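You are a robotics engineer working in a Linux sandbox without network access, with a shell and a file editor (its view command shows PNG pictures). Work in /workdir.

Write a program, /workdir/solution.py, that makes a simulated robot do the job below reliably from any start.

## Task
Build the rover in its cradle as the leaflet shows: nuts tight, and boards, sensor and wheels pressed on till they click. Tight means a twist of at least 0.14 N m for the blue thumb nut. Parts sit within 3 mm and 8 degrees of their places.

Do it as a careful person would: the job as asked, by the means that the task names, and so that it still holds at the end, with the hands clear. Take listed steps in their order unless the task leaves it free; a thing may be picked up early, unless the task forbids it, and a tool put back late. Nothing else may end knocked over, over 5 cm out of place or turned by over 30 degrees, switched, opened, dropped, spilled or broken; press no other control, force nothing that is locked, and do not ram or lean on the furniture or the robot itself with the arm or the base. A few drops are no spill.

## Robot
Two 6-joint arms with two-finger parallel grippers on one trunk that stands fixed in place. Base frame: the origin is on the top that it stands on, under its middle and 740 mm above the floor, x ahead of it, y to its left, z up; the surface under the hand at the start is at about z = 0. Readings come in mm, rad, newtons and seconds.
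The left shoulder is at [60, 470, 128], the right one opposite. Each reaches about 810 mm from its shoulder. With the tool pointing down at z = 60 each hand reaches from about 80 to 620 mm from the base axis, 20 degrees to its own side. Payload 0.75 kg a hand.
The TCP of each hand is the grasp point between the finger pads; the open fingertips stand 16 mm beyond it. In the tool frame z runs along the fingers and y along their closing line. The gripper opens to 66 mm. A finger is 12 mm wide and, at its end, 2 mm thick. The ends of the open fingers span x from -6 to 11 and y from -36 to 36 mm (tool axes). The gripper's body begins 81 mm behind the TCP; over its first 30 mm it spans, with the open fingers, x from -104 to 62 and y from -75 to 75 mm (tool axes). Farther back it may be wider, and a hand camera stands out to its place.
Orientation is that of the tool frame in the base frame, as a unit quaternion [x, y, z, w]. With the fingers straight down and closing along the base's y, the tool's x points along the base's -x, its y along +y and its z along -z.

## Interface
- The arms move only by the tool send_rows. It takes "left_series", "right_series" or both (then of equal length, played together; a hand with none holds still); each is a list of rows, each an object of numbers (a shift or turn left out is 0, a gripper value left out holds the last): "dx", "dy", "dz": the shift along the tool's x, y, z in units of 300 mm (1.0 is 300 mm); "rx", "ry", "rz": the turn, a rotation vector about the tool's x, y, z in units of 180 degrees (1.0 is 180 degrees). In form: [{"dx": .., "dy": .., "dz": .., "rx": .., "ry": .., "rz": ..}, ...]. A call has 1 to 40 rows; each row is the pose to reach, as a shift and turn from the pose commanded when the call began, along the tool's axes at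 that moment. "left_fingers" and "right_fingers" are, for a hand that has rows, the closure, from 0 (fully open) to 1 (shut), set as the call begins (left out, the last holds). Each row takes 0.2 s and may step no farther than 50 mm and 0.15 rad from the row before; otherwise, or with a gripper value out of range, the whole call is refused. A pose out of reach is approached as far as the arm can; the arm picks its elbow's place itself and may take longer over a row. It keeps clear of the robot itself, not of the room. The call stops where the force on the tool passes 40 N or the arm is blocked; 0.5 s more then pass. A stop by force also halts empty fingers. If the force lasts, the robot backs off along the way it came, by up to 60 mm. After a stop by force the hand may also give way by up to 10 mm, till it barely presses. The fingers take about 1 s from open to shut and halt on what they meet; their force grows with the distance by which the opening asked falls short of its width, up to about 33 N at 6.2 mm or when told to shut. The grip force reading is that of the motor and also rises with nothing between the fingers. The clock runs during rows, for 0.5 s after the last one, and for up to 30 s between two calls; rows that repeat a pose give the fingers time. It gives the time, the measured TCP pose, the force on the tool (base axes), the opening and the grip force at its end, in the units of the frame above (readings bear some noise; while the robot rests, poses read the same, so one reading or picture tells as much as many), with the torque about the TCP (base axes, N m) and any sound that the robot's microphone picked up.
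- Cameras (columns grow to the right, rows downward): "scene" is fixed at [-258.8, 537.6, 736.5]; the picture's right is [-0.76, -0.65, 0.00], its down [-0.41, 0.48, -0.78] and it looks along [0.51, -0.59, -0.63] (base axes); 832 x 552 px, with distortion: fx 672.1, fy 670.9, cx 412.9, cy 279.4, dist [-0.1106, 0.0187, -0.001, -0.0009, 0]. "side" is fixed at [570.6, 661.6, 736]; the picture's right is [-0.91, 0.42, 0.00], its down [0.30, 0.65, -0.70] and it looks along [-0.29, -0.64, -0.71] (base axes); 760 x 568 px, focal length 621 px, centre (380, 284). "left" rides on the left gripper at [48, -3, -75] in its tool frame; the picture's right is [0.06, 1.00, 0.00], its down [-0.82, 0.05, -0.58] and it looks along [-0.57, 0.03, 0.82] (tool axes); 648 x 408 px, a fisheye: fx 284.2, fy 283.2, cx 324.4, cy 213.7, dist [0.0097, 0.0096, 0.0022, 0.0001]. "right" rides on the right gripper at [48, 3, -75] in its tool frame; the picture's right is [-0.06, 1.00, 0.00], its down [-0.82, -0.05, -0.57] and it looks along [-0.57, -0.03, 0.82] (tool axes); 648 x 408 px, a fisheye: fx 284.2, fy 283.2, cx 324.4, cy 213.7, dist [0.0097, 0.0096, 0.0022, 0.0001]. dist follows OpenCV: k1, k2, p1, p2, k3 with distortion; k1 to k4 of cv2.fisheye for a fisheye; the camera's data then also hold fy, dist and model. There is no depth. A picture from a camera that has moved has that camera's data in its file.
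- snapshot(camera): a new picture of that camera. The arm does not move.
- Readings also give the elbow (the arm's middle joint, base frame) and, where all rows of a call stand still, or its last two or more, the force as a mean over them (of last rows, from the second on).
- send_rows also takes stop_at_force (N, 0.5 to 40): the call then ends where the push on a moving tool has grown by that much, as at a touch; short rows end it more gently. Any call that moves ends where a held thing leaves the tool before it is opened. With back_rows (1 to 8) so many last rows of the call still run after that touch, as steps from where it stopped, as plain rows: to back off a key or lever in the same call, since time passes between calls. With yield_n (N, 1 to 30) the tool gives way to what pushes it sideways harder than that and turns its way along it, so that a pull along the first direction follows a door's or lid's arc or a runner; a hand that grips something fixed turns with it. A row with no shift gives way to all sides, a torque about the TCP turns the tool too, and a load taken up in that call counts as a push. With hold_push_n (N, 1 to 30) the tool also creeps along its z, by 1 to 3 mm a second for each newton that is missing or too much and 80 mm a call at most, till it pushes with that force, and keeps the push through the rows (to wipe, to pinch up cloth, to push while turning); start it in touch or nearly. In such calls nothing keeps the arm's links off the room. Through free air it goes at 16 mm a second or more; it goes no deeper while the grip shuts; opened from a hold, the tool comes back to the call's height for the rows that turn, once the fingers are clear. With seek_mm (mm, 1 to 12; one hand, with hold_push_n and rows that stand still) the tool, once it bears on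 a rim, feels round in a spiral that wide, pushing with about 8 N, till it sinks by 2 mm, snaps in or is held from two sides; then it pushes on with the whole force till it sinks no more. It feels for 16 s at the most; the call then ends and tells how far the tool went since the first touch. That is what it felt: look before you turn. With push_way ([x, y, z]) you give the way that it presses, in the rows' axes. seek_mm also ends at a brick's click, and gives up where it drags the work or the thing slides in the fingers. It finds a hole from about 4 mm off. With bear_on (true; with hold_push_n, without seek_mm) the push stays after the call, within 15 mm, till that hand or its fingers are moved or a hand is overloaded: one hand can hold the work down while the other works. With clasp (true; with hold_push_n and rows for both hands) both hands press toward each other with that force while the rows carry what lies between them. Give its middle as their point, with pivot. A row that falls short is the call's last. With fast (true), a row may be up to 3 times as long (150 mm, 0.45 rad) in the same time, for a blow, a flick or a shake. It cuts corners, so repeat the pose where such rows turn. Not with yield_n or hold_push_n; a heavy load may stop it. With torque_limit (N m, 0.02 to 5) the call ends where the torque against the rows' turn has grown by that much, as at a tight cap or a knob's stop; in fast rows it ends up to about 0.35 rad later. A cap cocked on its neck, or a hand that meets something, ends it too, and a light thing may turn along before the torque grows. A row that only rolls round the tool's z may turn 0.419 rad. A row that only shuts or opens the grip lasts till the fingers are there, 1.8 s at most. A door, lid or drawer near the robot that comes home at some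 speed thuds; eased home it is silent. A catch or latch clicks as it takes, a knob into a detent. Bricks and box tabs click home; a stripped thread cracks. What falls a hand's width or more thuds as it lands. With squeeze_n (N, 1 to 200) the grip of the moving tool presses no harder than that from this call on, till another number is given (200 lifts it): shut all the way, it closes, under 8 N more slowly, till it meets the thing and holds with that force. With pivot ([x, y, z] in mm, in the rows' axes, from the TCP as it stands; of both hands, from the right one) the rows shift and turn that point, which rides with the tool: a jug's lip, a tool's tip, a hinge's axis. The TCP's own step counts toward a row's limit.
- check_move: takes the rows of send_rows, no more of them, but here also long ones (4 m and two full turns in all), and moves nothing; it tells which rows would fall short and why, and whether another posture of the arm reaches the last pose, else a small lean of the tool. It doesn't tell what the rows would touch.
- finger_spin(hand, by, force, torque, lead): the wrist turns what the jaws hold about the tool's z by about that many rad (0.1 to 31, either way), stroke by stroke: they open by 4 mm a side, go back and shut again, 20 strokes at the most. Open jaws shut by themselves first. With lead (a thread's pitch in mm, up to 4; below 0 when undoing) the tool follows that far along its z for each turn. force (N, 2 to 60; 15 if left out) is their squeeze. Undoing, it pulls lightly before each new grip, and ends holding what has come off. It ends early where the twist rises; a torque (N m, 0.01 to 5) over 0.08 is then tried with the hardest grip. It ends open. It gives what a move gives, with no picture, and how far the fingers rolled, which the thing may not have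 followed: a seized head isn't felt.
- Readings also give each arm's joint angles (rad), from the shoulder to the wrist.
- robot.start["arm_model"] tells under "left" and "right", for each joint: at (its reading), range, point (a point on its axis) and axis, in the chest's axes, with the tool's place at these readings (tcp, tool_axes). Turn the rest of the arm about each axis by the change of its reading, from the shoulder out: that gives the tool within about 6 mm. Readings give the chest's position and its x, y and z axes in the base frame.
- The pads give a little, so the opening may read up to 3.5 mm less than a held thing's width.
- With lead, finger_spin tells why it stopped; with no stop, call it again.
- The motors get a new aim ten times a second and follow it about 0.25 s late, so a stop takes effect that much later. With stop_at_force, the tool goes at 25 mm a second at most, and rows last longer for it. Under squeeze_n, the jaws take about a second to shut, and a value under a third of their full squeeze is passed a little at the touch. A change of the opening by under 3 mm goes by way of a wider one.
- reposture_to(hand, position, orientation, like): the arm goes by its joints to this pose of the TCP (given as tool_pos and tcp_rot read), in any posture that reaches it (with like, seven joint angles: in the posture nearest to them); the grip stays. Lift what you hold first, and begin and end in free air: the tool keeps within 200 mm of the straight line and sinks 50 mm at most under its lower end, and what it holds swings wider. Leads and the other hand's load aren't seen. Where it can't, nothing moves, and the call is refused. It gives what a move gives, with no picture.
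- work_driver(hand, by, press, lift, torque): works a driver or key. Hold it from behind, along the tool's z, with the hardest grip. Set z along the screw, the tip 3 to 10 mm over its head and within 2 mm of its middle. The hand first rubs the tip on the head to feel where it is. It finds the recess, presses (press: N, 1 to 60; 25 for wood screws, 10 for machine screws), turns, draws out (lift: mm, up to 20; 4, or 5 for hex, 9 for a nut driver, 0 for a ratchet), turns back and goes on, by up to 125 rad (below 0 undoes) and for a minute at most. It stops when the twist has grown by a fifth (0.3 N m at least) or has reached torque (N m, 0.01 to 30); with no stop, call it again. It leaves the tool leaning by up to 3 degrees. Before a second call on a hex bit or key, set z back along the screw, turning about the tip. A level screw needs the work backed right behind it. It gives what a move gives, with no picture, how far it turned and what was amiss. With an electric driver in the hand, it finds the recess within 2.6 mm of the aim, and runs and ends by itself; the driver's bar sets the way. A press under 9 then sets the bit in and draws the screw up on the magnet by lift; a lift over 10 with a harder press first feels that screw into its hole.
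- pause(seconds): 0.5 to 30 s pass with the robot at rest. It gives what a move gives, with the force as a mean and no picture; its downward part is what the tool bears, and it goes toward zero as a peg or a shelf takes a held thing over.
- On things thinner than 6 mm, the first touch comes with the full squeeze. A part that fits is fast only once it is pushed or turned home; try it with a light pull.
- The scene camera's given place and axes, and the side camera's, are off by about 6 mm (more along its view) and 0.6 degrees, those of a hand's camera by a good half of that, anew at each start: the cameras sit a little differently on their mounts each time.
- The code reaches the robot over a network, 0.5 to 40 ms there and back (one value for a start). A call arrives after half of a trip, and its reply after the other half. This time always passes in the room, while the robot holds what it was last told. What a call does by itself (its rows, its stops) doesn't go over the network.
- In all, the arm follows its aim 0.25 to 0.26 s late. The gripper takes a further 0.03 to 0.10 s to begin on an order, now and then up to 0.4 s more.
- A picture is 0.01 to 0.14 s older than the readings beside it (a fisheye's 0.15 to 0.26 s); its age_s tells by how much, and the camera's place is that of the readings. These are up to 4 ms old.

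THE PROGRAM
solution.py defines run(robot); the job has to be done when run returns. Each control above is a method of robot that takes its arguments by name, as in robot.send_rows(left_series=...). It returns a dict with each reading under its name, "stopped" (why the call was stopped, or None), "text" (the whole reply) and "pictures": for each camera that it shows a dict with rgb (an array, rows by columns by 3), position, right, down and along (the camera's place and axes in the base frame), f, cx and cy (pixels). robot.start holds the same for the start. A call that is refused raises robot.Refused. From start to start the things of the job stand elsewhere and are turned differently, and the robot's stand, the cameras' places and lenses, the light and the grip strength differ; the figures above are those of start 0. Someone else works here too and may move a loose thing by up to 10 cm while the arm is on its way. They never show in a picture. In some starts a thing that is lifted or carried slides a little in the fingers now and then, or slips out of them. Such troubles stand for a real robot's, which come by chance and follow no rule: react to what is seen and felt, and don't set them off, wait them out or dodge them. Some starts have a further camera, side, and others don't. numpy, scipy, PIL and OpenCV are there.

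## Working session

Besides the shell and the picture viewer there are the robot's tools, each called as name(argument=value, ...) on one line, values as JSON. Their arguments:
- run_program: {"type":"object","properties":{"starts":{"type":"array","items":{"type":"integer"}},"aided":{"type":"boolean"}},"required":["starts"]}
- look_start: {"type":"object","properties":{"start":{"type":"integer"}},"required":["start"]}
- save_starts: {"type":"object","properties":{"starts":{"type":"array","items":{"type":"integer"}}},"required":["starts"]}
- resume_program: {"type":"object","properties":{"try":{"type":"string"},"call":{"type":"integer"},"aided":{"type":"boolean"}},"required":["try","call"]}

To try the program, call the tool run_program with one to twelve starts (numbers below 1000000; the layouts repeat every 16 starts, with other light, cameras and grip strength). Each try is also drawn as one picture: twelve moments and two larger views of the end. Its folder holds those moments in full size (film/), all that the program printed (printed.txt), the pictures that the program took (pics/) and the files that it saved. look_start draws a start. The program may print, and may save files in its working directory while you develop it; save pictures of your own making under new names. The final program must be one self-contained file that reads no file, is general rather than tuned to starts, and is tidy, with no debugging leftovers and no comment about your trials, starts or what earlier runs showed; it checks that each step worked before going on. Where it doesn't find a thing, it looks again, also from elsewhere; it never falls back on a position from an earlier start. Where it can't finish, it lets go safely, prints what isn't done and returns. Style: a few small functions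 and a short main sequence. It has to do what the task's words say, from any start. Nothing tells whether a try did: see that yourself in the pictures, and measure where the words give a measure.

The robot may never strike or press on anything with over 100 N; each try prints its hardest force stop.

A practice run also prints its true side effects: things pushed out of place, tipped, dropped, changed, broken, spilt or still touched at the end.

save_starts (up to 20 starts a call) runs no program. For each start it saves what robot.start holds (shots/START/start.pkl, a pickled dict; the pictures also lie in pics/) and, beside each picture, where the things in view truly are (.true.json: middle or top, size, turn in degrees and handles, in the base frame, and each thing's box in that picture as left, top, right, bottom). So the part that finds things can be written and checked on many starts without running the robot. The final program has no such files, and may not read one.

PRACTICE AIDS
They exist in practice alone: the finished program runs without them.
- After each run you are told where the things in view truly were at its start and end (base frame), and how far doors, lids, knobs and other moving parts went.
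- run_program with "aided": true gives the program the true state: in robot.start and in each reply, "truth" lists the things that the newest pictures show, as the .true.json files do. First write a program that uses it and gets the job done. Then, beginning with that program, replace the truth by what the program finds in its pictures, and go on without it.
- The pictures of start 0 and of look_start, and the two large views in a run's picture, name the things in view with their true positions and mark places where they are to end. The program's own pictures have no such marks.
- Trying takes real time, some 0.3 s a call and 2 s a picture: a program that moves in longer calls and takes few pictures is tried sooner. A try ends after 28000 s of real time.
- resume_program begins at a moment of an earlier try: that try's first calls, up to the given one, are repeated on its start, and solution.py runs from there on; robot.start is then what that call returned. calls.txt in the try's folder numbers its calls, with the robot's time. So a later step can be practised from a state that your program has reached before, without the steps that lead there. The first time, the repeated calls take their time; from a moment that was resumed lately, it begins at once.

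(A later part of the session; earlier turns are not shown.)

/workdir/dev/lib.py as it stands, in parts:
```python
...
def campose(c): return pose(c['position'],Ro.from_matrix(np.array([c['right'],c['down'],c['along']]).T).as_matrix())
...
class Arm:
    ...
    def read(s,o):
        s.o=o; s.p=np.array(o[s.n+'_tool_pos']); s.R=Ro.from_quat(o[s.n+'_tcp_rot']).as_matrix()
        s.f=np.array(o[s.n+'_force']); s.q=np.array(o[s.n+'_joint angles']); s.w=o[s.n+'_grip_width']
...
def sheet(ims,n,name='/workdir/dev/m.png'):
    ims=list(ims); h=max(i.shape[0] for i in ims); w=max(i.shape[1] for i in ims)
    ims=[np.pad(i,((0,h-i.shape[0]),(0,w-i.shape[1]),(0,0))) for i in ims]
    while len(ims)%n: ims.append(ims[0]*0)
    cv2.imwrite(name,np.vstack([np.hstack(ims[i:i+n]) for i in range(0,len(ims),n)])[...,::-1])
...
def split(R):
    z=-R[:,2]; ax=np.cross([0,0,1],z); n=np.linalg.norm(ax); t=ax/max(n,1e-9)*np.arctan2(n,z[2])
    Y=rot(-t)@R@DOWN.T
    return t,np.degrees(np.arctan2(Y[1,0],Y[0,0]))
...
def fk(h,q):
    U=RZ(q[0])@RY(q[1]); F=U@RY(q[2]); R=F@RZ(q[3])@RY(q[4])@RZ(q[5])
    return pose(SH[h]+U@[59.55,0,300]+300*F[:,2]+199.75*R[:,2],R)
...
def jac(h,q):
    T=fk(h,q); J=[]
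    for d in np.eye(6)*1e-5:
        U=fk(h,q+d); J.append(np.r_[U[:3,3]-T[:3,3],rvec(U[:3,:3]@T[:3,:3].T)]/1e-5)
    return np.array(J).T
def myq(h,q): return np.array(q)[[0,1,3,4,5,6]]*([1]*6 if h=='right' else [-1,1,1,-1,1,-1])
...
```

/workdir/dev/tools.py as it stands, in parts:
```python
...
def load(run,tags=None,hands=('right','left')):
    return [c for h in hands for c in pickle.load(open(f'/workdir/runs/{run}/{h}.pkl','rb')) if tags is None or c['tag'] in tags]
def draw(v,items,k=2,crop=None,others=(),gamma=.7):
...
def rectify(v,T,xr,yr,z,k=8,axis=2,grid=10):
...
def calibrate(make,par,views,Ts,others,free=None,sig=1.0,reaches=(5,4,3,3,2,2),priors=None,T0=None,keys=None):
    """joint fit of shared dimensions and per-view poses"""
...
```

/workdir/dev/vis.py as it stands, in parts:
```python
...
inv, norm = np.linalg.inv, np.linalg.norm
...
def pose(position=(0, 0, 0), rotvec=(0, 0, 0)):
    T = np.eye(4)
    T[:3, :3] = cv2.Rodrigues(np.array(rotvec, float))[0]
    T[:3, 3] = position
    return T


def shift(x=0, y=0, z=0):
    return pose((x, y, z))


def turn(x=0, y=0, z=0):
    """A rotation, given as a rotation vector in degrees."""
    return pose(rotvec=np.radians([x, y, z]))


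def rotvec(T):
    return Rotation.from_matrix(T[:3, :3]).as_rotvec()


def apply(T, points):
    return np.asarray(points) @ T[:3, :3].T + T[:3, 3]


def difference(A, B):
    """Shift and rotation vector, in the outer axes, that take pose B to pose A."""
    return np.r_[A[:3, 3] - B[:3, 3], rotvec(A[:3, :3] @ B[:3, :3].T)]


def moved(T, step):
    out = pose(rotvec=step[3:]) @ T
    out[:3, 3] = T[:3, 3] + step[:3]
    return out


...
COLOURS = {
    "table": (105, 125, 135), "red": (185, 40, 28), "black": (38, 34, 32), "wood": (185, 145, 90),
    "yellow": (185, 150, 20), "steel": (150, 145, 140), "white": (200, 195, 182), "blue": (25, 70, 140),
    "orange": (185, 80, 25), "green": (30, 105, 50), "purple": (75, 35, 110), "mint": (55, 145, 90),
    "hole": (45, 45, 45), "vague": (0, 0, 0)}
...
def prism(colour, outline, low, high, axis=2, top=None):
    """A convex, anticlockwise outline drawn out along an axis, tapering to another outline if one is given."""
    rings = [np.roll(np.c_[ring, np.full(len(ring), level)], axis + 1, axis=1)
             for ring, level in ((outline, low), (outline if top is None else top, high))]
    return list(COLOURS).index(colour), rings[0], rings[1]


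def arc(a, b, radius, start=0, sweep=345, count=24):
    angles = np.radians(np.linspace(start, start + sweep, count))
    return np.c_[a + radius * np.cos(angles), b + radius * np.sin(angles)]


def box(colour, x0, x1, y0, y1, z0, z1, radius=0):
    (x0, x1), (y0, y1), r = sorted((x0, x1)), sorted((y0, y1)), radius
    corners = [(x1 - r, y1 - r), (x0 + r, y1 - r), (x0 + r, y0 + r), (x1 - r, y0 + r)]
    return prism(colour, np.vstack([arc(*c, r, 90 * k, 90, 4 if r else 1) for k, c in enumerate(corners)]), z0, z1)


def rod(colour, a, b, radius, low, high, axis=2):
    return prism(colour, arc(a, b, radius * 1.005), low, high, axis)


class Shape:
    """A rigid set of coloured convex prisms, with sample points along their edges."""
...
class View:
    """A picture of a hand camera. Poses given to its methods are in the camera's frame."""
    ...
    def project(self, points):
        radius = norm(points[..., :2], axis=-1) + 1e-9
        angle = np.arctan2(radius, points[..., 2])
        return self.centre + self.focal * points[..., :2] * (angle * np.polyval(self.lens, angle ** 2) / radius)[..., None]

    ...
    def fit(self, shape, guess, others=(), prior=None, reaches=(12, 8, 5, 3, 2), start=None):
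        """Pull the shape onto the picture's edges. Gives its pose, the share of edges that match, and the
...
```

View /workdir/dev/m.png

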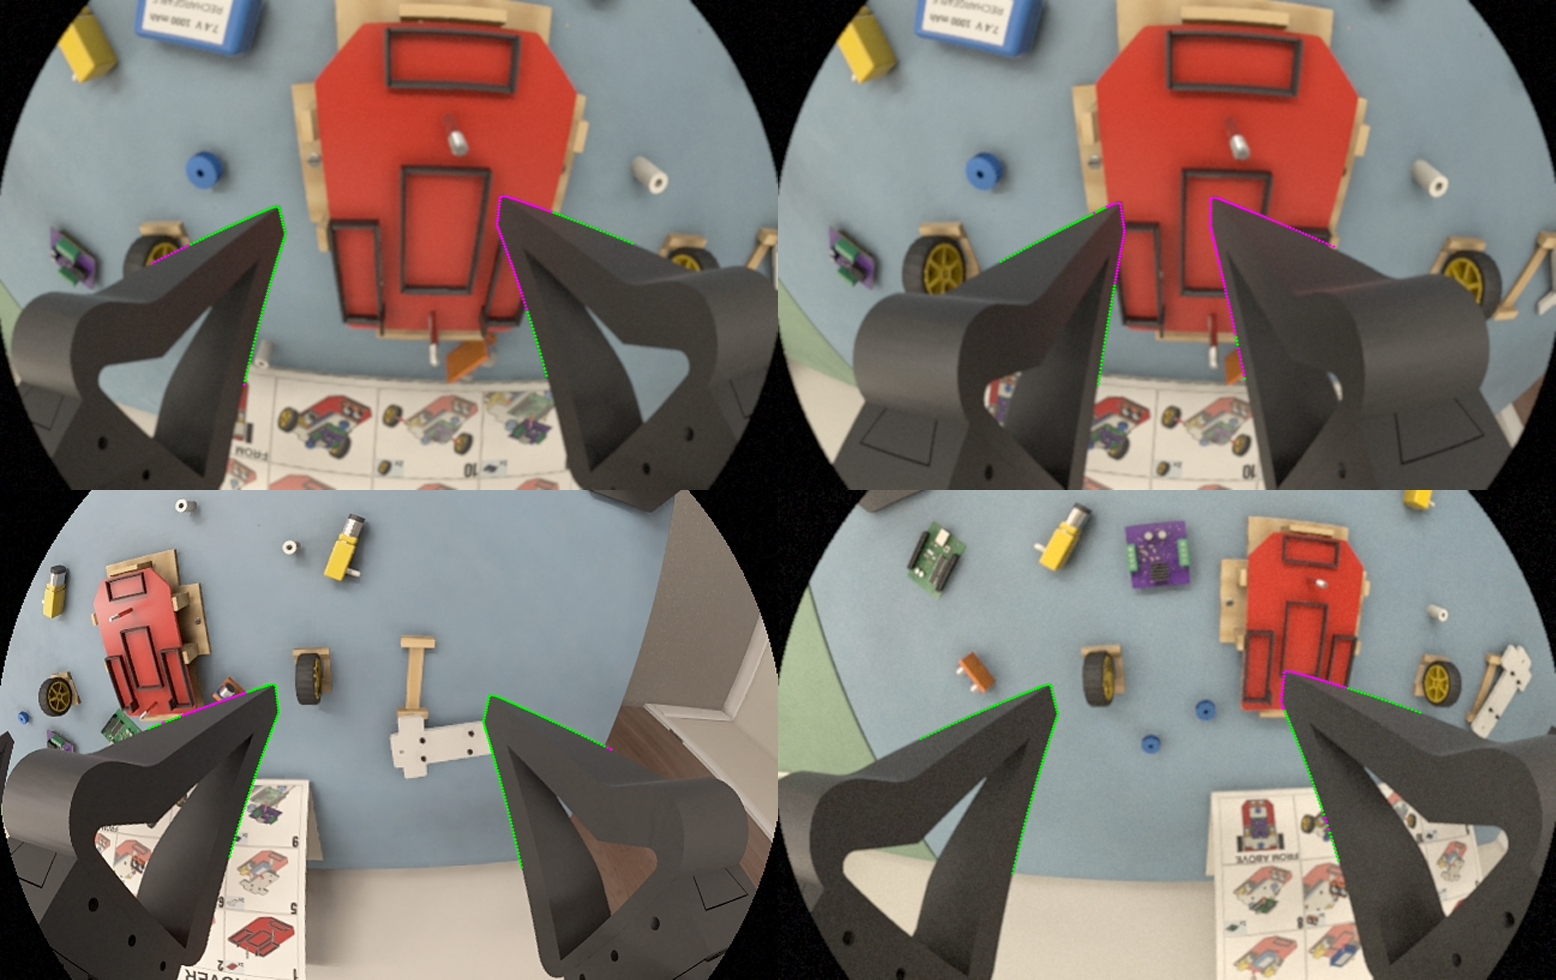

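```bash
cd /workdir/dev; cat >> tools.py <<'E'
def rect(x0,x1,y0,y1):
    y0,y1=sorted((y0,y1)); return [(x1,y1),(x0,y1),(x0,y0),(x1,y0)]
from functools import lru_cache
@lru_cache(None)
def fingers(w,t0=.38,t1=2.3,x0=-21.47,x1=13.06,y0=4.9,y1=26,hx=5,cx=0):
    return Shape([prism('black',rect(x0,x1,s*(w/2+y0),s*(w/2+y1)),-30,16,top=rect(cx-hx,cx+hx,s*(w/2+t0),s*(w/2+t1))) for s in (-1,1)]+[box('vague',-35,x1+8,s*(w/2+y0),s*(w/2+y1+10),-90,-30) for s in (-1,1)],1)
MT={'left':pose((48.4,-2.9,-74.3),(-0.4903,-0.4616,1.4603)),'right':pose((47.8,2.4,-75.7),(-0.4694,-0.4981,1.575))}
def tp(c): T=np.eye(4); T[:3,:3]=c['R']; T[:3,3]=c['p']; return T
def mount(C):
    R=[View(c).fit(fingers(66),inv(MT[c['hand']]),(),np.diag([.1]*3+[1/.006**2]*3),(25,20,12,8,5,3,2)) for c in C[-6:]]
    return inv(max(R,key=lambda r:r[1])[0])
def truth(c,name):
    return [t for t in c['truth'] if name in t['name']]
def search(v,sh,T,others,n=30,st=12,sr=.05,good=.75,reaches=(16,12,8,5,3,2)):
    rng=np.random.default_rng(0); best=(T,0)
    for i in range(n):
        U,s,_=v.fit(sh,moved(T,rng.normal(size=6)*([st]*3+[sr]*3)*(i>0)),others,None,reaches)
        if s>best[1]: best=U,s
        if s>good: break
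    return best
E
cat > cal_c.py <<'E'
from tools import *
from scipy.optimize import least_squares
c=load('005_start13',['chassis'],['right'])[0]; v=View(c); T=inv(campose(c))@shift(339,-10,32)
def res(x):
    U=moved(T,x[:6]); s0,s1,sw,b0,b1,bw,m0,m1,mi,mo,a,b=x[6:]; h=5
    L=[((s0,-sw,h),(364,122)),((s0,sw,h),(582,121)),((s1,sw,h),(578,214)),((s1,-sw,h),(368,214)),((b0,-bw,0),(403,335)),((b0,bw,0),(547,335)),((b1,bw,h),(533,527)),((b1,-bw,h),(420,526)),
    ((m0,-mo,0),(301,418)),((m0,-mi,0),(381,417)),((m1,-mi,h),(396,570)),((m1,-mo,h),(336,570)),((m0,mi,0),(569,416)),((m0,mo,0),(649,416)),((m1,mo,h),(614,569)),((m1,mi,h),(556,569)),((-86.5,-a,0),(336,114)),((-86.5,a,0),(611,113)),((b,55,0),(682,207)),((b,-55,0),(266,210)),((86.5,0,0),(475,579))]
    return np.concatenate([v.project(apply(U,P))-(np.array(uv)/1.9+[74,0]) for P,uv in L])
o=least_squares(res,[0]*6+[-80,-60,25,-30,40,20,0,70,30,55,30,-60]); print(o.x,abs(o.fun).max())
def rim(x0,x1,y0,y1,t,h):
    y0,y1=sorted((y0,y1))
    return [box('black',*r,0,h) for r in ((x0,x1,y0,y0+t),(x0,x1,y1-t,y1),(x0,x0+t,y0,y1),(x1-t,x1,y0,y1))]
def make(s0,s1,sw,b0,b1,bw,m0,m1,mi,mo,a,b,ts,tb,tm,hs,hb,hm,th,k0,k1,ki,kt,kh,W,r,f,g,gh,gr):
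    P=[prism('red',np.vstack([[(-86.5,a),(-86.5,-a),(b,-W)],arc(86.5-r,-W+r,r,-90,90,5),arc(86.5-r,W-r,r,0,90,5),[(b,W)]]),-th,0)]
    P+=rim(s0,s1,-sw,sw,ts,hs)+rim(b0,b1,-bw,bw,tb,hb)
    for s in (-1,1): P+=rim(m0,m1,s*mi,s*mo,tm,hm)+[box('black',k0,k1,s*ki,s*(ki+kt),0,kh)]
    for x in (f,g): P+=[rod('vague',x,0,2.2,0,gh-8),rod('steel',x,0,gr,gh-8,gh)]
    return Shape(P,2)
par=dict(zip('s0,s1,sw,b0,b1,bw,m0,m1,mi,mo,a,b'.split(','),o.x[6:]),ts=2.5,tb=2.5,tm=2.5,hs=5,hb=5,hm=5,th=3,k0=58,k1=70,ki=o.x[14],kt=2.5,kh=18,W=55,r=6,f=-48,g=70,gh=38,gr=2.5)
V=[];Ts=[];O=[];CC=[]; sh=make(**par); t0=time.time()
for run,h in (('005_start13','right'),('008_start3','right'),('008_start3','left'),('008_start7','right'),('008_start7','left')):
    C=load(run,['chassis'] if run<'006' else ['wide'],[h]); M=mount(C); sc=[]
    for c in C:
        v=View(c); oth=[(fingers(66),inv(M))]; x,y,_=truth(c,'chassis')[0]['centre']
        U,s=search(v,sh,inv(tp(c)@M)@shift(x,y,32),oth,good=.55,n=12); sc.append(s)
        if s>.45: V.append(v);Ts.append(U);O.append(oth);CC.append(c)
    print(run,h,np.array(sc),time.time()-t0)
par,Ts=calibrate(make,par,V,Ts,O,sig=3,reaches=(8,6,5,4,3,3,2,2,2))
pickle.dump((par,Ts),open('ch.pkl','wb'))
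sheet([draw(V[i],[(make(**par),Ts[i])],2,(380,300),O[i]) for i in (0,8)],2)
E
OMP_NUM_THREADS=1 python3 cal_c.py
```

```text
[ -6.48   0.43  -3.17  -0.02  -0.04   0.04 -84.23 -60.89  25.83 -24.14  49.11  20.33   4.5   75.08  30.21  55.6   33.63 -63.09] 1.5415315700308838
005_start13 right [0.79 0.75 0.78 0.72 0.71 0.62 0.71 0.75 0.61 0.65 0.71 0.75 0.79] 1.2130486965179443
008_start3 right [0.75 0.71 0.76 0.75 0.59 0.69 0.79 0.68 0.72 0.73 0.64 0.62 0.71 0.74 0.75] 2.732536792755127
008_start3 left [0.75 0.74 0.75 0.72 0.56 0.69 0.59 0.71 0.68 0.59 0.68 0.7  0.72 0.75] 3.888474702835083
008_start7 right [0.75 0.71 0.78 0.77 0.66 0.69 0.79 0.68 0.66 0.72 0.6  0.59 0.68 0.77 0.76] 5.430182456970215
008_start7 left [0.74 0.69 0.58 0.72 0.54 0.68 0.67 0.71 0.67 0.59 0.7  0.7  0.71 0.77] 7.405588865280151
scores [0.79 0.86 0.92 0.98] mad px 0.276
s0=-84.25, s1=-60.63, sw=25.80, b0=-25.40, b1=48.68, bw=20.03, m0=3.38, m1=74.91, mi=30.18, mo=54.85, a=33.90, b=-63.51, ts=2.32, tb=2.33, tm=2.50, hs=3.94, hb=5.43, hm=6.36, th=4.02, k0=60.04(~0.2), k1=73.90, ki=28.84, kt=2.35, kh=15.45, W=54.98, r=5.75, f=-46.40, g=69.68, gh=36.31, gr=2.52
```

View /workdir/dev/m.png

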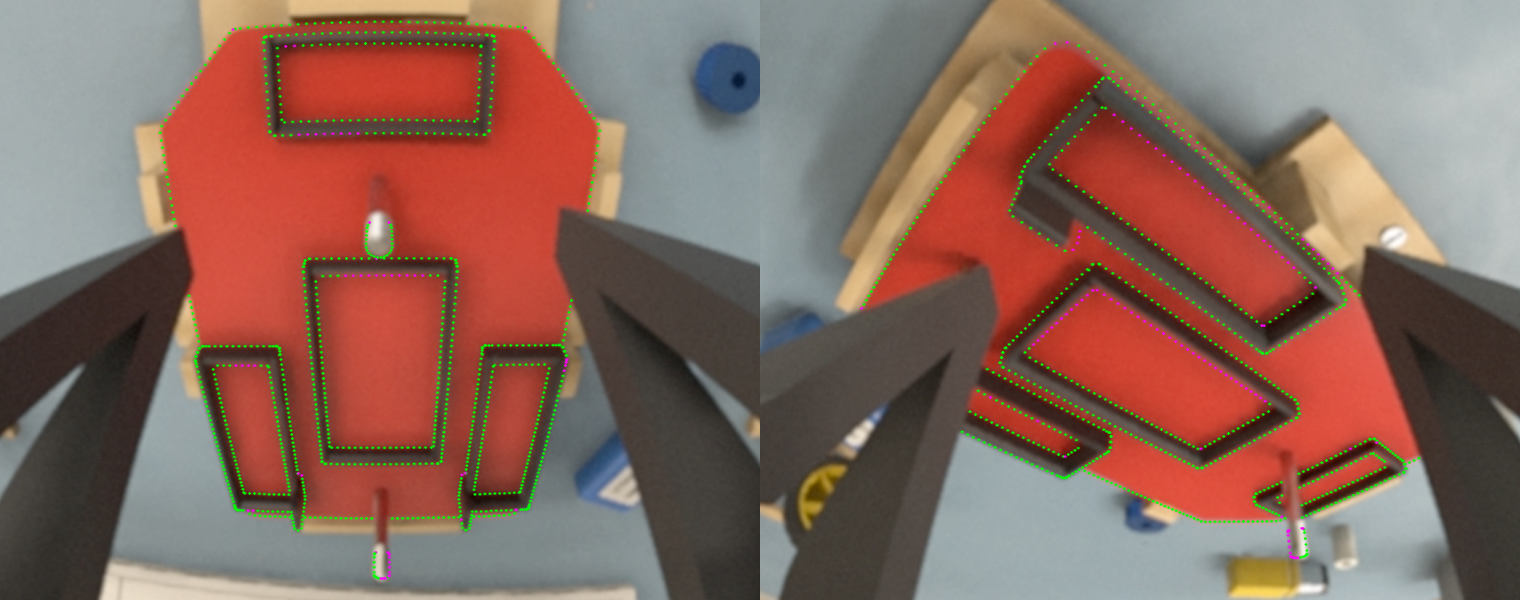

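```bash
cd /workdir/dev; python3 - <<'E'
s=open('vis.py').read()
s=s.replace('''    return list(COLOURS).index(colour), rings[0], rings[1]
''','''    order = 1 if cv2.contourArea(np.float32(outline), True) > 0 else -1
    return list(COLOURS).index(colour), rings[0][::order], rings[1][::order]
''').replace("A convex, anticlockwise outline","A convex outline")
open('vis.py','w').write(s)
E
cat > cal_c2.py <<'E'
from tools import *
def rim(x0,x1,y0,y1,t,h,c,d):
    y0,y1=sorted((y0,y1)); pr=np.array([(t,0),(0,0),(0,h-d),(c,h),(t,h)])
    return [prism('black',pr*[s,1]+[y,0],x0-t,x1+t,0) for s,y in ((-1,y0),(1,y1))]+[prism('black',(pr*[s,1]+[x,0])[:,::-1],y0-t,y1+t,1) for s,x in ((-1,x0),(1,x1))]
def make(s0,s1,sw,b0,b1,bw,m0,m1,mi,mo,a,b,ts,tb,tm,hs,hb,hm,cs,cb,cm,ds,db,dm,th,k0,k1,ki,kt,kh,W,r,f,g,gh,gr,gt,gc):
    P=[prism('red',np.vstack([[(-86.5,a),(-86.5,-a),(b,-W)],arc(86.5-r,-W+r,r,-90,90,5),arc(86.5-r,W-r,r,0,90,5),[(b,W)]]),-th,0)]
    P+=rim(s0,s1,-sw,sw,ts,hs,cs,ds)+rim(b0,b1,-bw,bw,tb,hb,cb,db)
    for s in (-1,1): P+=rim(m0,m1,s*mi,s*mo,tm,hm,cm,dm)+[box('black',k0,k1,s*ki,s*(ki+kt),0,kh)]
    for x in (f,g): P+=[rod('vague',x,0,2.2,0,gh-8),rod('steel',x,0,gr,gh-8,gh-gc),prism('steel',arc(x,0,gr),gh-gc,gh,top=arc(x,0,gt))]
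    return Shape(P,2)
if __name__=='__main__':
  par=dict(s0=-81.9,s1=-63,sw=23.5,b0=-23,b1=46.3,bw=17.6,m0=6,m1=72.3,mi=32.7,mo=52.3,a=33.9,b=-63.5,ts=2.4,tb=2.4,tm=2.5,hs=4,hb=5.5,hm=6.5,cs=1.2,cb=1.2,cm=1.2,ds=2,db=2,dm=2,th=4,k0=60,k1=74,ki=29,kt=2.3,kh=15.5,W=55,r=6,f=-46.4,g=69.7,gh=37,gr=2.5,gt=1.5,gc=1.5)
  V=[];Ts=[];O=[];CC=[]; sh=make(**par)
  for run,h in (('005_start13','right'),('008_start3','right'),('008_start3','left'),('008_start7','right'),('008_start7','left')):
    C=load(run,['chassis'] if run<'006' else ['wide'],[h]); M=mount(C)
    for c in C:
        v=View(c); oth=[(fingers(66),inv(M))]; x,y,_=truth(c,'chassis')[0]['centre']
        U,s=search(v,sh,inv(tp(c)@M)@shift(x,y,32),oth,good=.7,n=12)
        V.append(v);Ts.append(U);O.append(oth);CC.append(dict(c,run=run,rgb=None,M=M,ch=(x,y)))
  par,Ts=calibrate(make,par,V,Ts,O,sig=.5,reaches=(5,4,3,3,2,2,2,2))
  sh=make(**par)
  for run,h in (('008_start3','right'),('008_start3','left'),('008_start7','right'),('008_start7','left')):
    M=mount(load(run,['wide'],[h]))
    for c in load(run,['chassis'],[h]):
        v=View(c); oth=[(fingers(66),inv(M))]; x,y,_=truth(c,'chassis')[0]['centre']
        U,s=search(v,sh,inv(tp(c)@M)@shift(x,y,32),oth,good=.8,n=12); Ts.append(U);CC.append(dict(c,run=run,rgb=None,M=M,ch=(x,y)))
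  pickle.dump((par,Ts,CC),open('ch.pkl','wb'))
E
OMP_NUM_THREADS=1 python3 cal_c2.py
cat > cal_a.py <<'E'
from tools import *
from scipy.optimize import least_squares
par,Ts,CC=pickle.load(open('ch.pkl','rb'))
def fq(c):
    h=c['hand']; q=myq(h,c['q']); J=jac(h,q)[:3]
    return q+J.T@np.linalg.solve(J@J.T+np.eye(3)*(.1/.0003)**2,c['p']-fk(h,q)[:3,3])
S=np.array([1,1,1,57.3,57.3,57.3])
for key in sorted({(c['run'],c['hand']) for c in CC}):
    D=[(c,T,fq(c)) for c,T in zip(CC,Ts) if (c['run'],c['hand'])==key]; h=key[1]
    wide=np.array([c['tag']=='wide' or key[0]<'006' for c,T,q in D])
    def res(x,raw=False):
        Ch=moved(shift(*D[0][0]['ch'],35),np.r_[x[12:15],0,0,x[15]]); M=moved(MT[h],x[6:12])
        r=np.array([difference(Ch@inv(T)@inv(M),fk(h,q+x[:6])) for c,T,q in D])*S
        return r if raw else np.r_[(r*[1,1,1,3,3,3]*np.where(wide,1,.3)[:,None]).ravel(),x[12:15]*3,x[15]*200,x[9:12]*100]
    o=least_squares(res,np.zeros(16)); r=res(o.x,True)
    print(key,'off deg',o.x[:6]*57.3,'mount',o.x[6:12]*S,'fing',difference(D[0][0]['M'],MT[h])*S,'ch',o.x[12:15])
    print('   raw mean',res(np.zeros(16),True)[wide].mean(0),'res wide',r[wide].std(0),'local',r[~wide].std(0) if (~wide).any() else '')
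    if key==('008_start7','right'): print(r[wide].round(1)); print(r[~wide][:25:2].round(2))
E
python3 cal_a.py
```

```text
scores [0.84 0.9  0.94 0.98] mad px 0.206
s0=-81.85, s1=-63.11, sw=23.36, b0=-22.97, b1=46.24, bw=17.61, m0=6.06, m1=72.27, mi=32.89, mo=52.21, a=33.90, b=-63.51, ts=2.40, tb=2.40, tm=2.64, hs=4.51, hb=5.60, hm=6.59, cs=1.11, cb=1.20, cm=1.13, ds=1.85, db=1.70, dm=1.64, th=4.30, k0=61.80, k1=73.92, ki=28.83, kt=2.33, kh=15.42, W=54.97, r=5.77, f=-46.45, g=69.74, gh=36.56, gr=2.58, gt=2.31, gc=1.89
('005_start13', 'right') off deg [-0.05 -0.06 -0.29  0.24  0.21 -3.05] mount [-2.76  2.29  1.65 -0.21  0.21 -0.  ] fing [-6.04  2.02  1.2   0.04  0.35 -0.41] ch [0.02 0.04 0.01]
   raw mean [-0.65  1.38  0.21  0.06  0.09  2.9 ] res wide [0.16 0.3  0.37 0.07 0.09 0.29] local 
('008_start3', 'left') off deg [ 0.03 -0.71  0.49 -1.42 -1.25 -2.9 ] mount [-3.33  0.35  0.62  0.12 -0.09 -0.  ] fing [-6.71  0.5  -1.16  0.02  0.18 -0.09] ch [ 0.25 -0.35  0.11]
   raw mean [-2.89 -4.44  3.16 -1.98  0.79  3.6 ] res wide [0.4  0.82 0.64 0.16 0.08 0.37] local [0.16 0.21 0.25 0.05 0.04 0.03]
('008_start3', 'right') off deg [ 0.95  0.06 -0.05 -2.11 -1.05  2.03] mount [ 5.05  1.16 -4.17  0.11 -0.44 -0.  ] fing [ 1.67  1.11 -4.92  0.12 -0.14  0.07] ch [-0.04 -0.09  0.01]
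   raw mean [-0.48  3.18  4.38  0.15 -2.25 -0.46] res wide [0.3  0.46 0.2  0.09 0.04 0.41] local [0.64 0.64 0.26 0.21 0.1  0.08]
('008_start7', 'left') off deg [-0.82 -0.06 -0.51  0.08 -1.25 -1.26] mount [ 0.37 -0.66  1.01 -0.47  0.01  0.  ] fing [-2.93 -0.22 -1.1  -0.34  0.3  -0.07] ch [ 0.22 -0.21  0.08]
   raw mean [-4.2  -8.71  2.17 -1.58 -0.9   1.14] res wide [0.41 0.65 0.37 0.17 0.11 0.39] local [0.41 0.21 0.36 0.08 0.1  0.04]
('008_start7', 'right') off deg [ 1.9   0.36 -0.02 -4.28 -1.82  1.23] mount [ 3.58  1.35  1.88  0.4  -0.39 -0.  ] fing [ 0.    0.93  1.95  0.38 -0.12 -0.26] ch [ 0.04 -0.03  0.03]
   raw mean [-0.59  6.51 -3.87 -0.43 -4.43  1.49] res wide [0.44 0.4  0.53 0.15 0.11 0.39] local [0.88 0.71 0.3  0.19 0.12 0.1 ]
[[ 0.2  0.  -0.3 -0.  -0.1 -0.2]
 [ 0.   0.5  0.3  0.   0.  -0.2]
 [ 0.5 -0.3 -1.  -0.2 -0.  -0.1]
 [-0.2 -0.1 -0.1 -0.  -0.1 -0.1]
 [ 0.2 -0.1 -0.2 -0.1 -0.1 -0.3]
 [-0.1  0.1  0.1  0.1  0.  -0.4]
 [-0.3  0.1 -0.1 -0.   0.  -0.2]
 [-0.3  0.3  0.7  0.  -0.1 -0.1]
 [-0.8 -1.1 -0.1  0.3 -0.2 -0.7]
 [-0.2 -0.2 -0.7 -0.2  0.1 -0.1]
 [ 1.3  0.5  1.2 -0.2 -0.3  0.4]
 [ 0.1  0.5  0.4 -0.1  0.1  0.6]
 [-0.2  0.4 -0.4 -0.3 -0.1  0.5]
 [ 0.   0.  -0.2 -0.1 -0.   0.6]
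 [ 0.   0.1  0.4  0.1 -0.3  0.5]]
[[-0.28  0.11  0.19  0.07 -0.12 -0.16]
 [ 0.06 -0.4  -0.23 -0.11 -0.24  0.04]
 [ 0.36 -0.28  0.27 -0.09 -0.21 -0.07]
 [ 0.94 -0.84 -0.85 -0.48 -0.37 -0.13]
 [-1.26  0.97 -0.49  0.2   0.01 -0.26]
 [-1.3   0.87  0.04  0.22  0.03 -0.24]
 [-1.    0.3   0.1   0.16  0.01 -0.22]
 [-1.64  0.2   0.06  0.19 -0.03 -0.45]
 [-0.98  0.19  0.11  0.26  0.08 -0.33]
 [-0.94  0.08 -0.25  0.2   0.11 -0.28]
 [-0.06 -0.57  0.2  -0.02 -0.15 -0.12]
 [ 1.78 -1.14 -0.01  0.09 -0.14 -0.26]
 [ 0.48 -0.77 -0.16 -0.24 -0.23 -0.02]]
```

```bash
cd /workdir
cd dev; cat >> tools.py <<'E'
def fq(c):
    h=c['hand']; q=myq(h,c['q']); J=jac(h,q)[:3]
    return q+J.T@np.linalg.solve(J@J.T+np.eye(3)*(.1/.0003)**2,c['p']-fk(h,q)[:3,3])
def cam5(c):
    if c['hand']=='left': return tp(c)@MT['left']
    return fk('right',fq(c)+np.radians([-0.05,-0.06,-0.29,0.24,0.21,-3.05]))@moved(MT['right'],np.r_[-2.76,2.29,1.65,np.radians([-.21,.21,0])])
E
python3 -c "
from tools import *
ims=[]
for tag,name,z,dy,i in (('motorR','gear',22,0,1),('sensor','sensor',28,90,1),('board','controller',1.6,90,1),('shield','shield',10,90,1)):
  C=load('005_start13',[tag],['right']); c=C[i]; t=min(truth(c,name),key=lambda t:t['centre'][1])
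  T=inv(cam5(c))@shift(*t['centre'][:2])@turn(z=t['yaw']+dy); print(inv(T)[:3,3])
  ims.append(rectify(View(c),T,(-45,45),(-35,35),z,6))
c=load('005_start13',['deck'],['left'])[1]; t=truth(c,'deck')[0]
T=inv(cam5(c))@shift(*t['centre'][:2])@turn(z=t['yaw']+90); ims.append(rectify(View(c),T,(-90,90),(-70,70),14,3))
c=load('005_start13',['battery'],['left'])[1]; t=truth(c,'batt')[0]
T=inv(cam5(c))@shift(*t['centre'][:2])@turn(z=t['yaw']+90); ims.append(rectify(View(c),T,(-45,45),(-35,35),18,6))
sheet(ims,3)
"
```

```text
[-10.5   14.92 144.37]
[-12.31 -13.1  164.17]
[ -3.4   17.13 139.36]
[ -0.87  17.1  143.92]
```

View /workdir/dev/m.png

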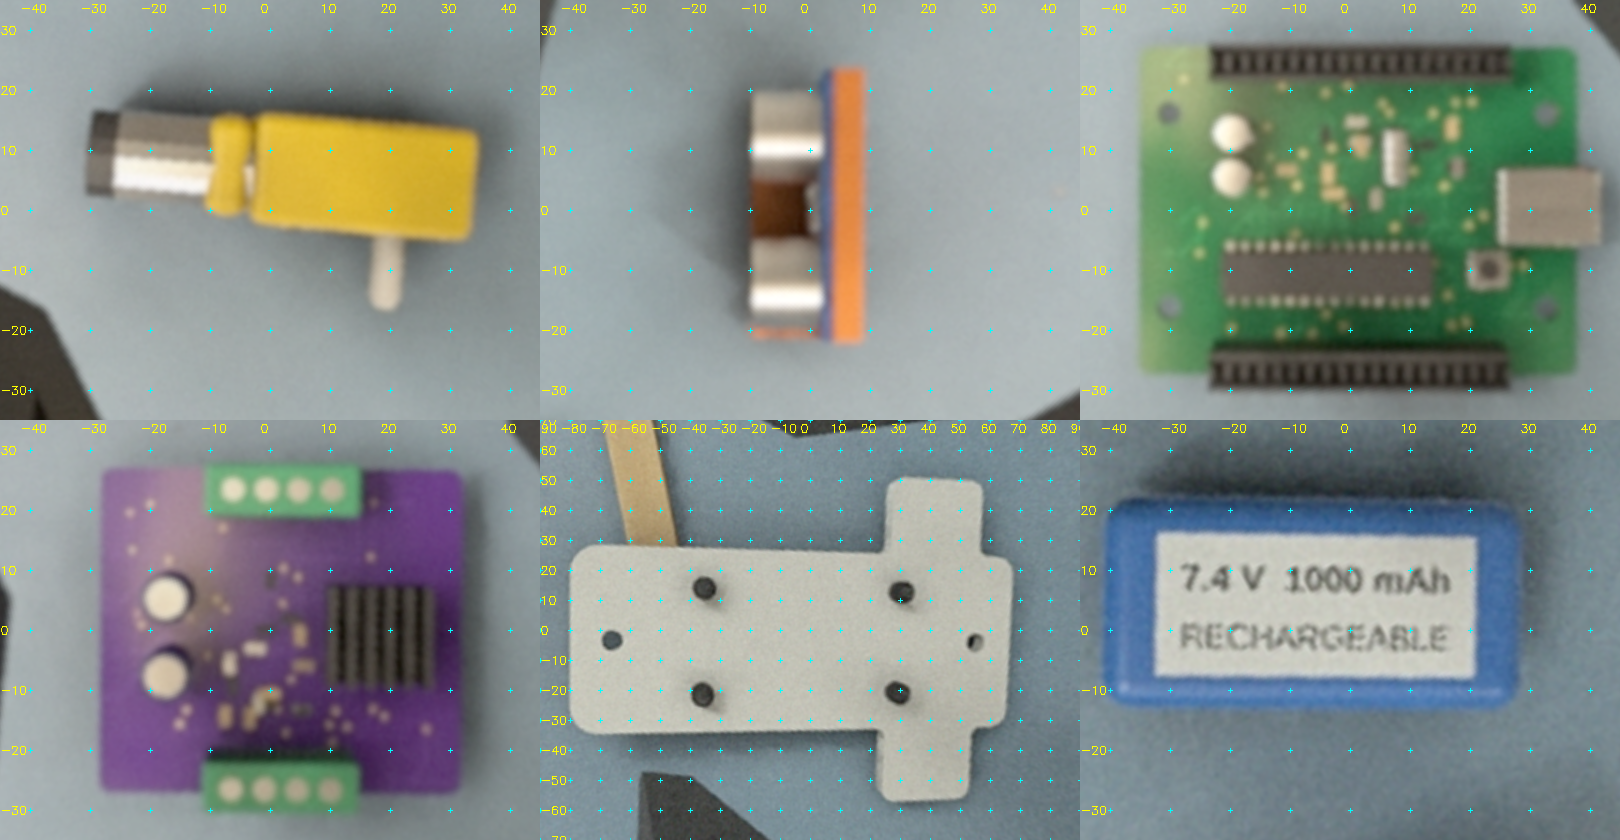

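```bash
cd /workdir/dev; cat > cal_p.py <<'E'
from tools import *
def rr(a0,a1,b0,b1,r):
    cs=[(a1-r,b1-r),(a0+r,b1-r),(a0+r,b0+r),(a1-r,b0+r)]
    return np.vstack([arc(*c,r,90*k,90,4) for k,c in enumerate(cs)])
def soft(col,x0,x1,y0,y1,z0,z1,r):
    c=r*.586; o=rr(x0,x1,y0,y1,r); i=rr(x0+c,x1-c,y0+c,y1-c,r-c)
    return [prism(col,i,z0,z0+c,top=o),prism(col,o,z0+c,z1-c),prism(col,o,z1-c,z1,top=i)]
def motor(s,g0,w,h,r,c0,cw,ch,cr,mw,mr,e0,sx,sr,sl,L):
    can=np.clip(arc(0,0,mr),[-mw,-99],[mw,99]); can=can[cv2.convexHull(np.float32(can),returnPoints=False)[:,0]]
    a=np.degrees(np.arccos(mw/mr)); can=np.vstack([arc(0,h/2,mr,k+a,180-2*a,6) for k in (0,180)])
    return Shape(soft('yellow',g0,32.5,-w,w,0,h,r)+[prism('yellow',rr(-cw,cw,h/2-ch,h/2+ch,cr),c0,g0,0),prism('steel',can,e0,c0,0),prism('black',can,L,e0,0),
      rod('white',h/2,sx,sr,*sorted((s*w,s*sl)),1)],1)
def sensor(b0,bh,p0,h,w,t,cy,cz,cr,c0,pw,z0,z1):
    return Shape([box('orange',b0,9,-w,w,0,bh),box('orange',p0,9,-w,w,bh,h),box('blue',p0-t,p0,-pw,pw,z0,z1)]+[rod('steel',s*cy,cz,cr,c0,p0-t,0) for s in(-1,1)]+[rod('vague',s*cy,cz,cr-1,c0-.1,c0,0) for s in(-1,1)],1)
def board(L,t,h0,h1,hi,ho,hh,u0,u1,uw,uh,ax,bx,ay,ar,k0,k1,ka,kb,kh):
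    return Shape([box('green',-L,L,-27,27,0,t,2),box('steel',u0,u1,-uw,uw,t,uh),box('vague',k0,k1,ka,kb,t,kh)]+[box('black',h0,h1,s*hi,s*ho,t,hh) for s in(-1,1)]+[rod('table',x,s*ay,ar,t-.1,t+.02) for x in(ax,bx) for s in (-1,1)],1.2)
def shield(L,z0,a0,a1,ai,ao,ah,k0,k1,kw,kh,cx,cy,cr,ch):
    return Shape([box('purple',-L,L,-27,27,z0,10,2),box('black',k0,k1,-kw,kw,10,kh)]+[p for s in(-1,1) for p in (box('mint',a0,a1,s*ai,s*ao,10,ah),box('vague',-23,23,s*22,s*26,0,z0),rod('vague',cx,s*cy,cr,10,ch))],1.2)
def battery(w,h,r,lx,ly):
    return Shape(soft('blue',-34,34,-w,w,0,h,r)+[box('white',-lx,lx,-ly,ly,h-.1,h+.1)],1.2)
def deck(w,t,r,a0,a1,aw,ar,h0,h1,hr,p0,p1,py,pr,ph,qr,qh):
    return Shape([box('white',-70,70,-w,w,0,t,r),box('white',a0,a1,-aw,aw,0,t,ar)]+[rod('hole',x,0,hr,t-.1,t+.02) for x in (h0,h1)]+[p for x in (p0,p1) for s in (-1,1) for p in (rod('black',x,s*py,pr,t,ph),rod('black',x,s*py,qr,ph,qh))],1.5)
def wheel(R,w,r):
    return Shape([rod('black',0,0,R,-w,w,1),rod('yellow',0,0,r,-w-.05,w+.05,1)],1.5)
def nut(z0,h,hr,br):
    return Shape([rod('blue',0,0,11,z0,h),rod('blue',0,0,br,0,z0),rod('black',0,0,hr,h-.1,h+.02)],.7)
def sleeve(R,hr):
    return Shape([rod('white',0,0,R,0,22.6),rod('hole',0,0,hr,22.5,22.62)],.8)
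J={'motorR':(lambda **k:motor(-1,**k),'gear',dict(g0=-4.5,w=9.4,h=22.4,r=1.5,c0=-11.5,cw=8.5,ch=11,cr=4,mw=7.6,mr=10,e0=-28.5,sx=18.5,sr=2.7,sl=23,L=-32.5),turn(z=-4)@shift(1,7)),
'sensor':(sensor,'sensor',dict(b0=-9,bh=6,p0=4,h=28,w=23,t=1.6,cy=12.5,cz=17.5,cr=8,c0=-9.5,pw=22.5,z0=7,z1=27),turn(z=90)),
'board':(board,'controller',dict(L=37,t=1.6,h0=-23.5,h1=23.5,hi=21.8,ho=26.5,hh=10,u0=22,u1=37.5,uw=6,uh=9,ax=-31.7,bx=31.7,ay=16.2,ar=2,k0=-22,k1=13,ka=-16,kb=-4,kh=5),turn(z=90)@shift(1)),
'shield':(shield,'shield',dict(L=30,z0=8.4,a0=-12,a1=12,ai=18.5,ao=26.5,ah=20,k0=7.5,k1=23.5,kw=8,kh=18,cx=-18,cy=6,cr=4,ch=19),turn(z=90)@shift(1.5)),
'battery':(battery,'batt',dict(w=17,h=18,r=3,lx=27,ly=12),turn(z=90)),
'deck':(deck,'deck',dict(w=28.5,t=4,r=7,a0=28,a1=59,aw=52,ar=4,h0=-58,h1=58,hr=3,p0=-29,p1=34.5,py=16.2,pr=3.5,ph=9,qr=1.5,qh=14),turn(z=90)@shift(z=8)@turn(y=5)),
'wheel':(wheel,'wheel',dict(R=27.5,w=10,r=21),shift(z=27.3)),
'nut':(nut,'nut',dict(z0=4,h=13,hr=2.5,br=6),shift()),
'sleeve':(sleeve,'sleeve',dict(R=6,hr=3),shift())}
if __name__=='__main__':
  ims=[]
  for tag,(mk,name,par,off) in J.items():
    if sys.argv[1:] and tag not in sys.argv[1:]: continue
    C=load('005_start13',[tag]); V=[];Ts=[];O=[];P=[];G=[]; sh=mk(**par); Ms={h:mount([c for c in C if c['hand']==h]) for h in {c['hand'] for c in C}}
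    for c in C:
        v=View(c); oth=[(fingers(66),inv(Ms[c['hand']]))]; t=min(truth(c,name),key=lambda t:norm(t['centre']-c['p']))
        g=inv(cam5(c))@shift(*t['centre'][:2])@turn(z=t['yaw'])@off
        U,s=search(v,sh,g,oth,good=.6,n=25,st=2 if c['hand']=='right' else 6,sr=.02,reaches=(8,5,3,2) if c['hand']=='right' else (16,12,8,5,3,2))
        if s>.4: V.append(v);Ts.append(U);O.append(oth); G.append(c)
    T0=None; P=None
    if all(c['hand']=='right' for c in G):
        W=[cam5(c)@U for c,U in zip(G,Ts)]; d=np.median([difference(w,W[0]) for w in W],0); Wm=moved(W[0],d); print('world',Wm[:3,3],rotvec(Wm)*57.3)
        T0=[inv(cam5(c))@Wm for c in G]; P=[np.diag([1.]*3+[1/.01**2]*3)]*len(G)
    print(tag,len(V),len(C)); par,Ts=calibrate(mk,par,V,Ts,O,sig=1,reaches=(4,4,3,3,2,2,2),T0=T0,priors=P)
    ims+=[draw(V[i],[(mk(**par),Ts[i])],*((1,(360,300)) if tag=='deck' else (4,(90,75)) if tag in('nut','sleeve') else (2,(180,150))),O[i]) for i in (0,2)]
  sheet(ims,min(len(ims),6))
E
OMP_NUM_THREADS=1 python3 cal_p.py
```

```text
world [ 189.57 -179.7    -1.14] [  0.34   0.9  -23.84]
motorR 15 15
scores [0.76 0.79 0.85 0.94] mad px 0.228
g0=-4.86, w=9.29, h=22.60, r=2.50, c0=-11.98, cw=7.88, ch=9.94, cr=0.91(~0.3), mw=7.51, mr=9.99, e0=-28.38, sx=21.13, sr=2.29, sl=23.44, L=-33.18
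world [ 443.65 -282.15   -0.51] [   1.15    0.16 -111.2 ]
sensor 18 18
scores [0.65 0.71 0.81 0.91] mad px 0.237
b0=-8.83, bh=6.25(~0.2), p0=4.14, h=27.81, w=22.81, t=1.93, cy=13.10, cz=16.94, cr=8.04, c0=-9.25, pw=22.66, z0=7.18(~0.2), z1=27.40
world [ 268.8  -337.81   -0.78] [-0.24 -0.25 13.03]
board 18 18
scores [0.58 0.61 0.81 0.95] mad px 0.23
L=36.22, t=1.73, h0=-23.48, h1=23.47, hi=21.38, ho=26.98, hh=10.02, u0=22.29, u1=37.71, uw=7.20, uh=8.64, ax=-31.27, bx=31.23, ay=16.11, ar=1.77, k0=-22.00(~1.0), k1=13.00(~1.0), ka=-16.00(~1.0), kb=-4.00(~1.0), kh=5.00(~1.0)
world [  64.53 -245.47    0.04] [-0.27 -0.07 13.67]
shield 18 18
scores [0.6  0.69 0.93 1.  ] mad px 0.208
L=30.05, z0=9.60, a0=-11.96, a1=11.70, ai=19.44, ao=26.90, ah=19.94, k0=7.51, k1=23.79, kw=7.84, kh=17.57, cx=-18.00(~1.0), cy=6.00(~1.0), cr=4.00(~1.0), ch=19.00(~1.0)
battery 3 3
scores [0.88 0.88 0.88 0.92] mad px 0.171
w=17.06, h=18.34(~0.2), r=4.96(~0.2), lx=25.71, ly=11.34
deck 14 14
scores [0.82 0.82 0.91 0.99] mad px 0.125
w=28.08, t=5.22, r=7.41(~0.2), a0=27.90, a1=57.95, aw=52.02, ar=4.07, h0=-57.96, h1=57.94, hr=2.86, p0=-30.99, p1=30.99, py=16.01, pr=3.40, ph=8.96, qr=1.36, qh=13.48(~0.3)
world [ 358.98 -160.94   22.67] [ -4.68   3.69 -65.6 ]
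wheel 1 18
scores [0.4 0.4 0.4 0.4] mad px 0.186
R=27.20(~0.3), w=10.17(~0.4), r=21.09(~0.2)Traceback (most recent call last):
  File "/workdir/dev/cal_p.py", line 53, in <module>
    ims+=[draw(V[i],[(mk(**par),Ts[i])],*((1,(360,300)) if tag=='deck' else (4,(90,75)) if tag in('nut','sleeve') else (2,(180,150))),O[i]) for i in (0,2)]
               ~^^^
IndexError: list index out of range
```

View /workdir/dev/m.png

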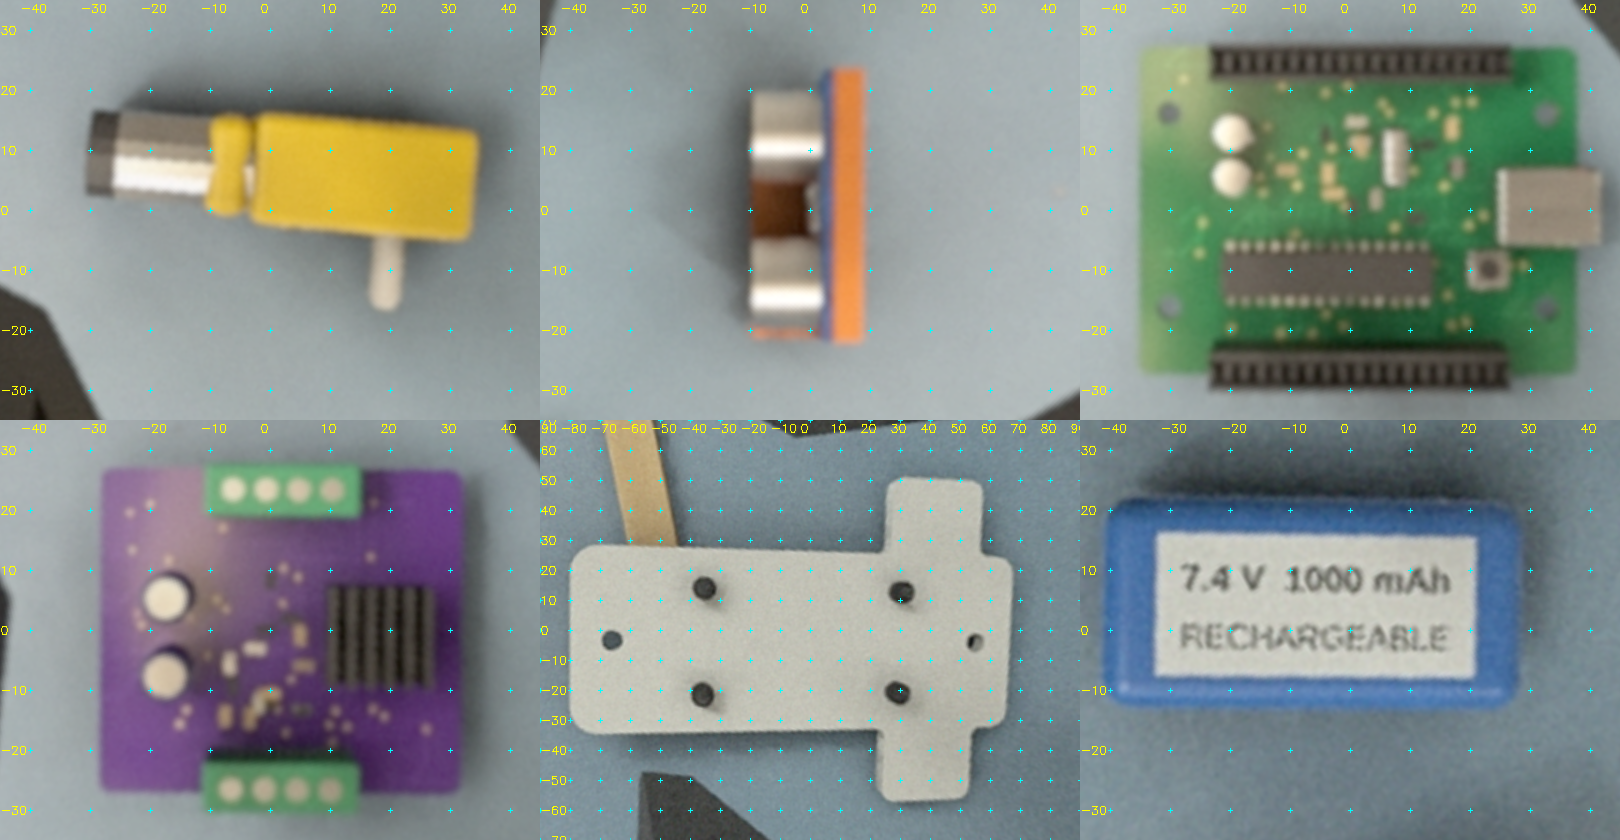

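```bash
cd /workdir/dev
python3 - <<'E'
s=open('cal_p.py').read()
s=s.replace("rod('yellow',0,0,r,-w-.05,w+.05,1)]","rod('yellow',0,0,r,-w-.05,-w,1),rod('yellow',0,0,r,w,w+.05,1)]")
s=s.replace("g=inv(cam5(c))@shift(*t['centre'][:2])@turn(z=t['yaw'])@off","g=inv(cam5(c))@shift(*t['centre'][:2])@turn(z=t['yaw']*(tag!='wheel'))@off")
s=s.replace("R=27.5,w=10,r=21","R=27.5,w=10,r=22")
open('cal_p.py','w').write(s)
E
OMP_NUM_THREADS=1 python3 cal_p.py wheel nut sleeve shield
```

```text
world [  64.53 -245.47    0.04] [-0.27 -0.07 13.67]
shield 18 18
scores [0.6  0.69 0.93 1.  ] mad px 0.208
L=30.05, z0=9.60, a0=-11.96, a1=11.70, ai=19.44, ao=26.90, ah=19.94, k0=7.51, k1=23.79, kw=7.84, kh=17.57, cx=-18.00(~1.0), cy=6.00(~1.0), cr=4.00(~1.0), ch=19.00(~1.0)
world [ 390.92 -214.23   27.51] [18.21  2.19  0.44]
wheel 13 18
scores [0.71 0.75 0.79 0.83] mad px 0.43
R=27.75, w=9.43, r=21.94
nut 8 9
scores [0.69 0.87 0.98 1.  ] mad px 0.173
z0=4.09(~0.5), h=12.99(~0.5), hr=2.49, br=6.21(~0.6)
sleeve 3 3
scores [0.96 0.97 1.   1.  ] mad px 0.137
R=6.31, hr=2.68
```

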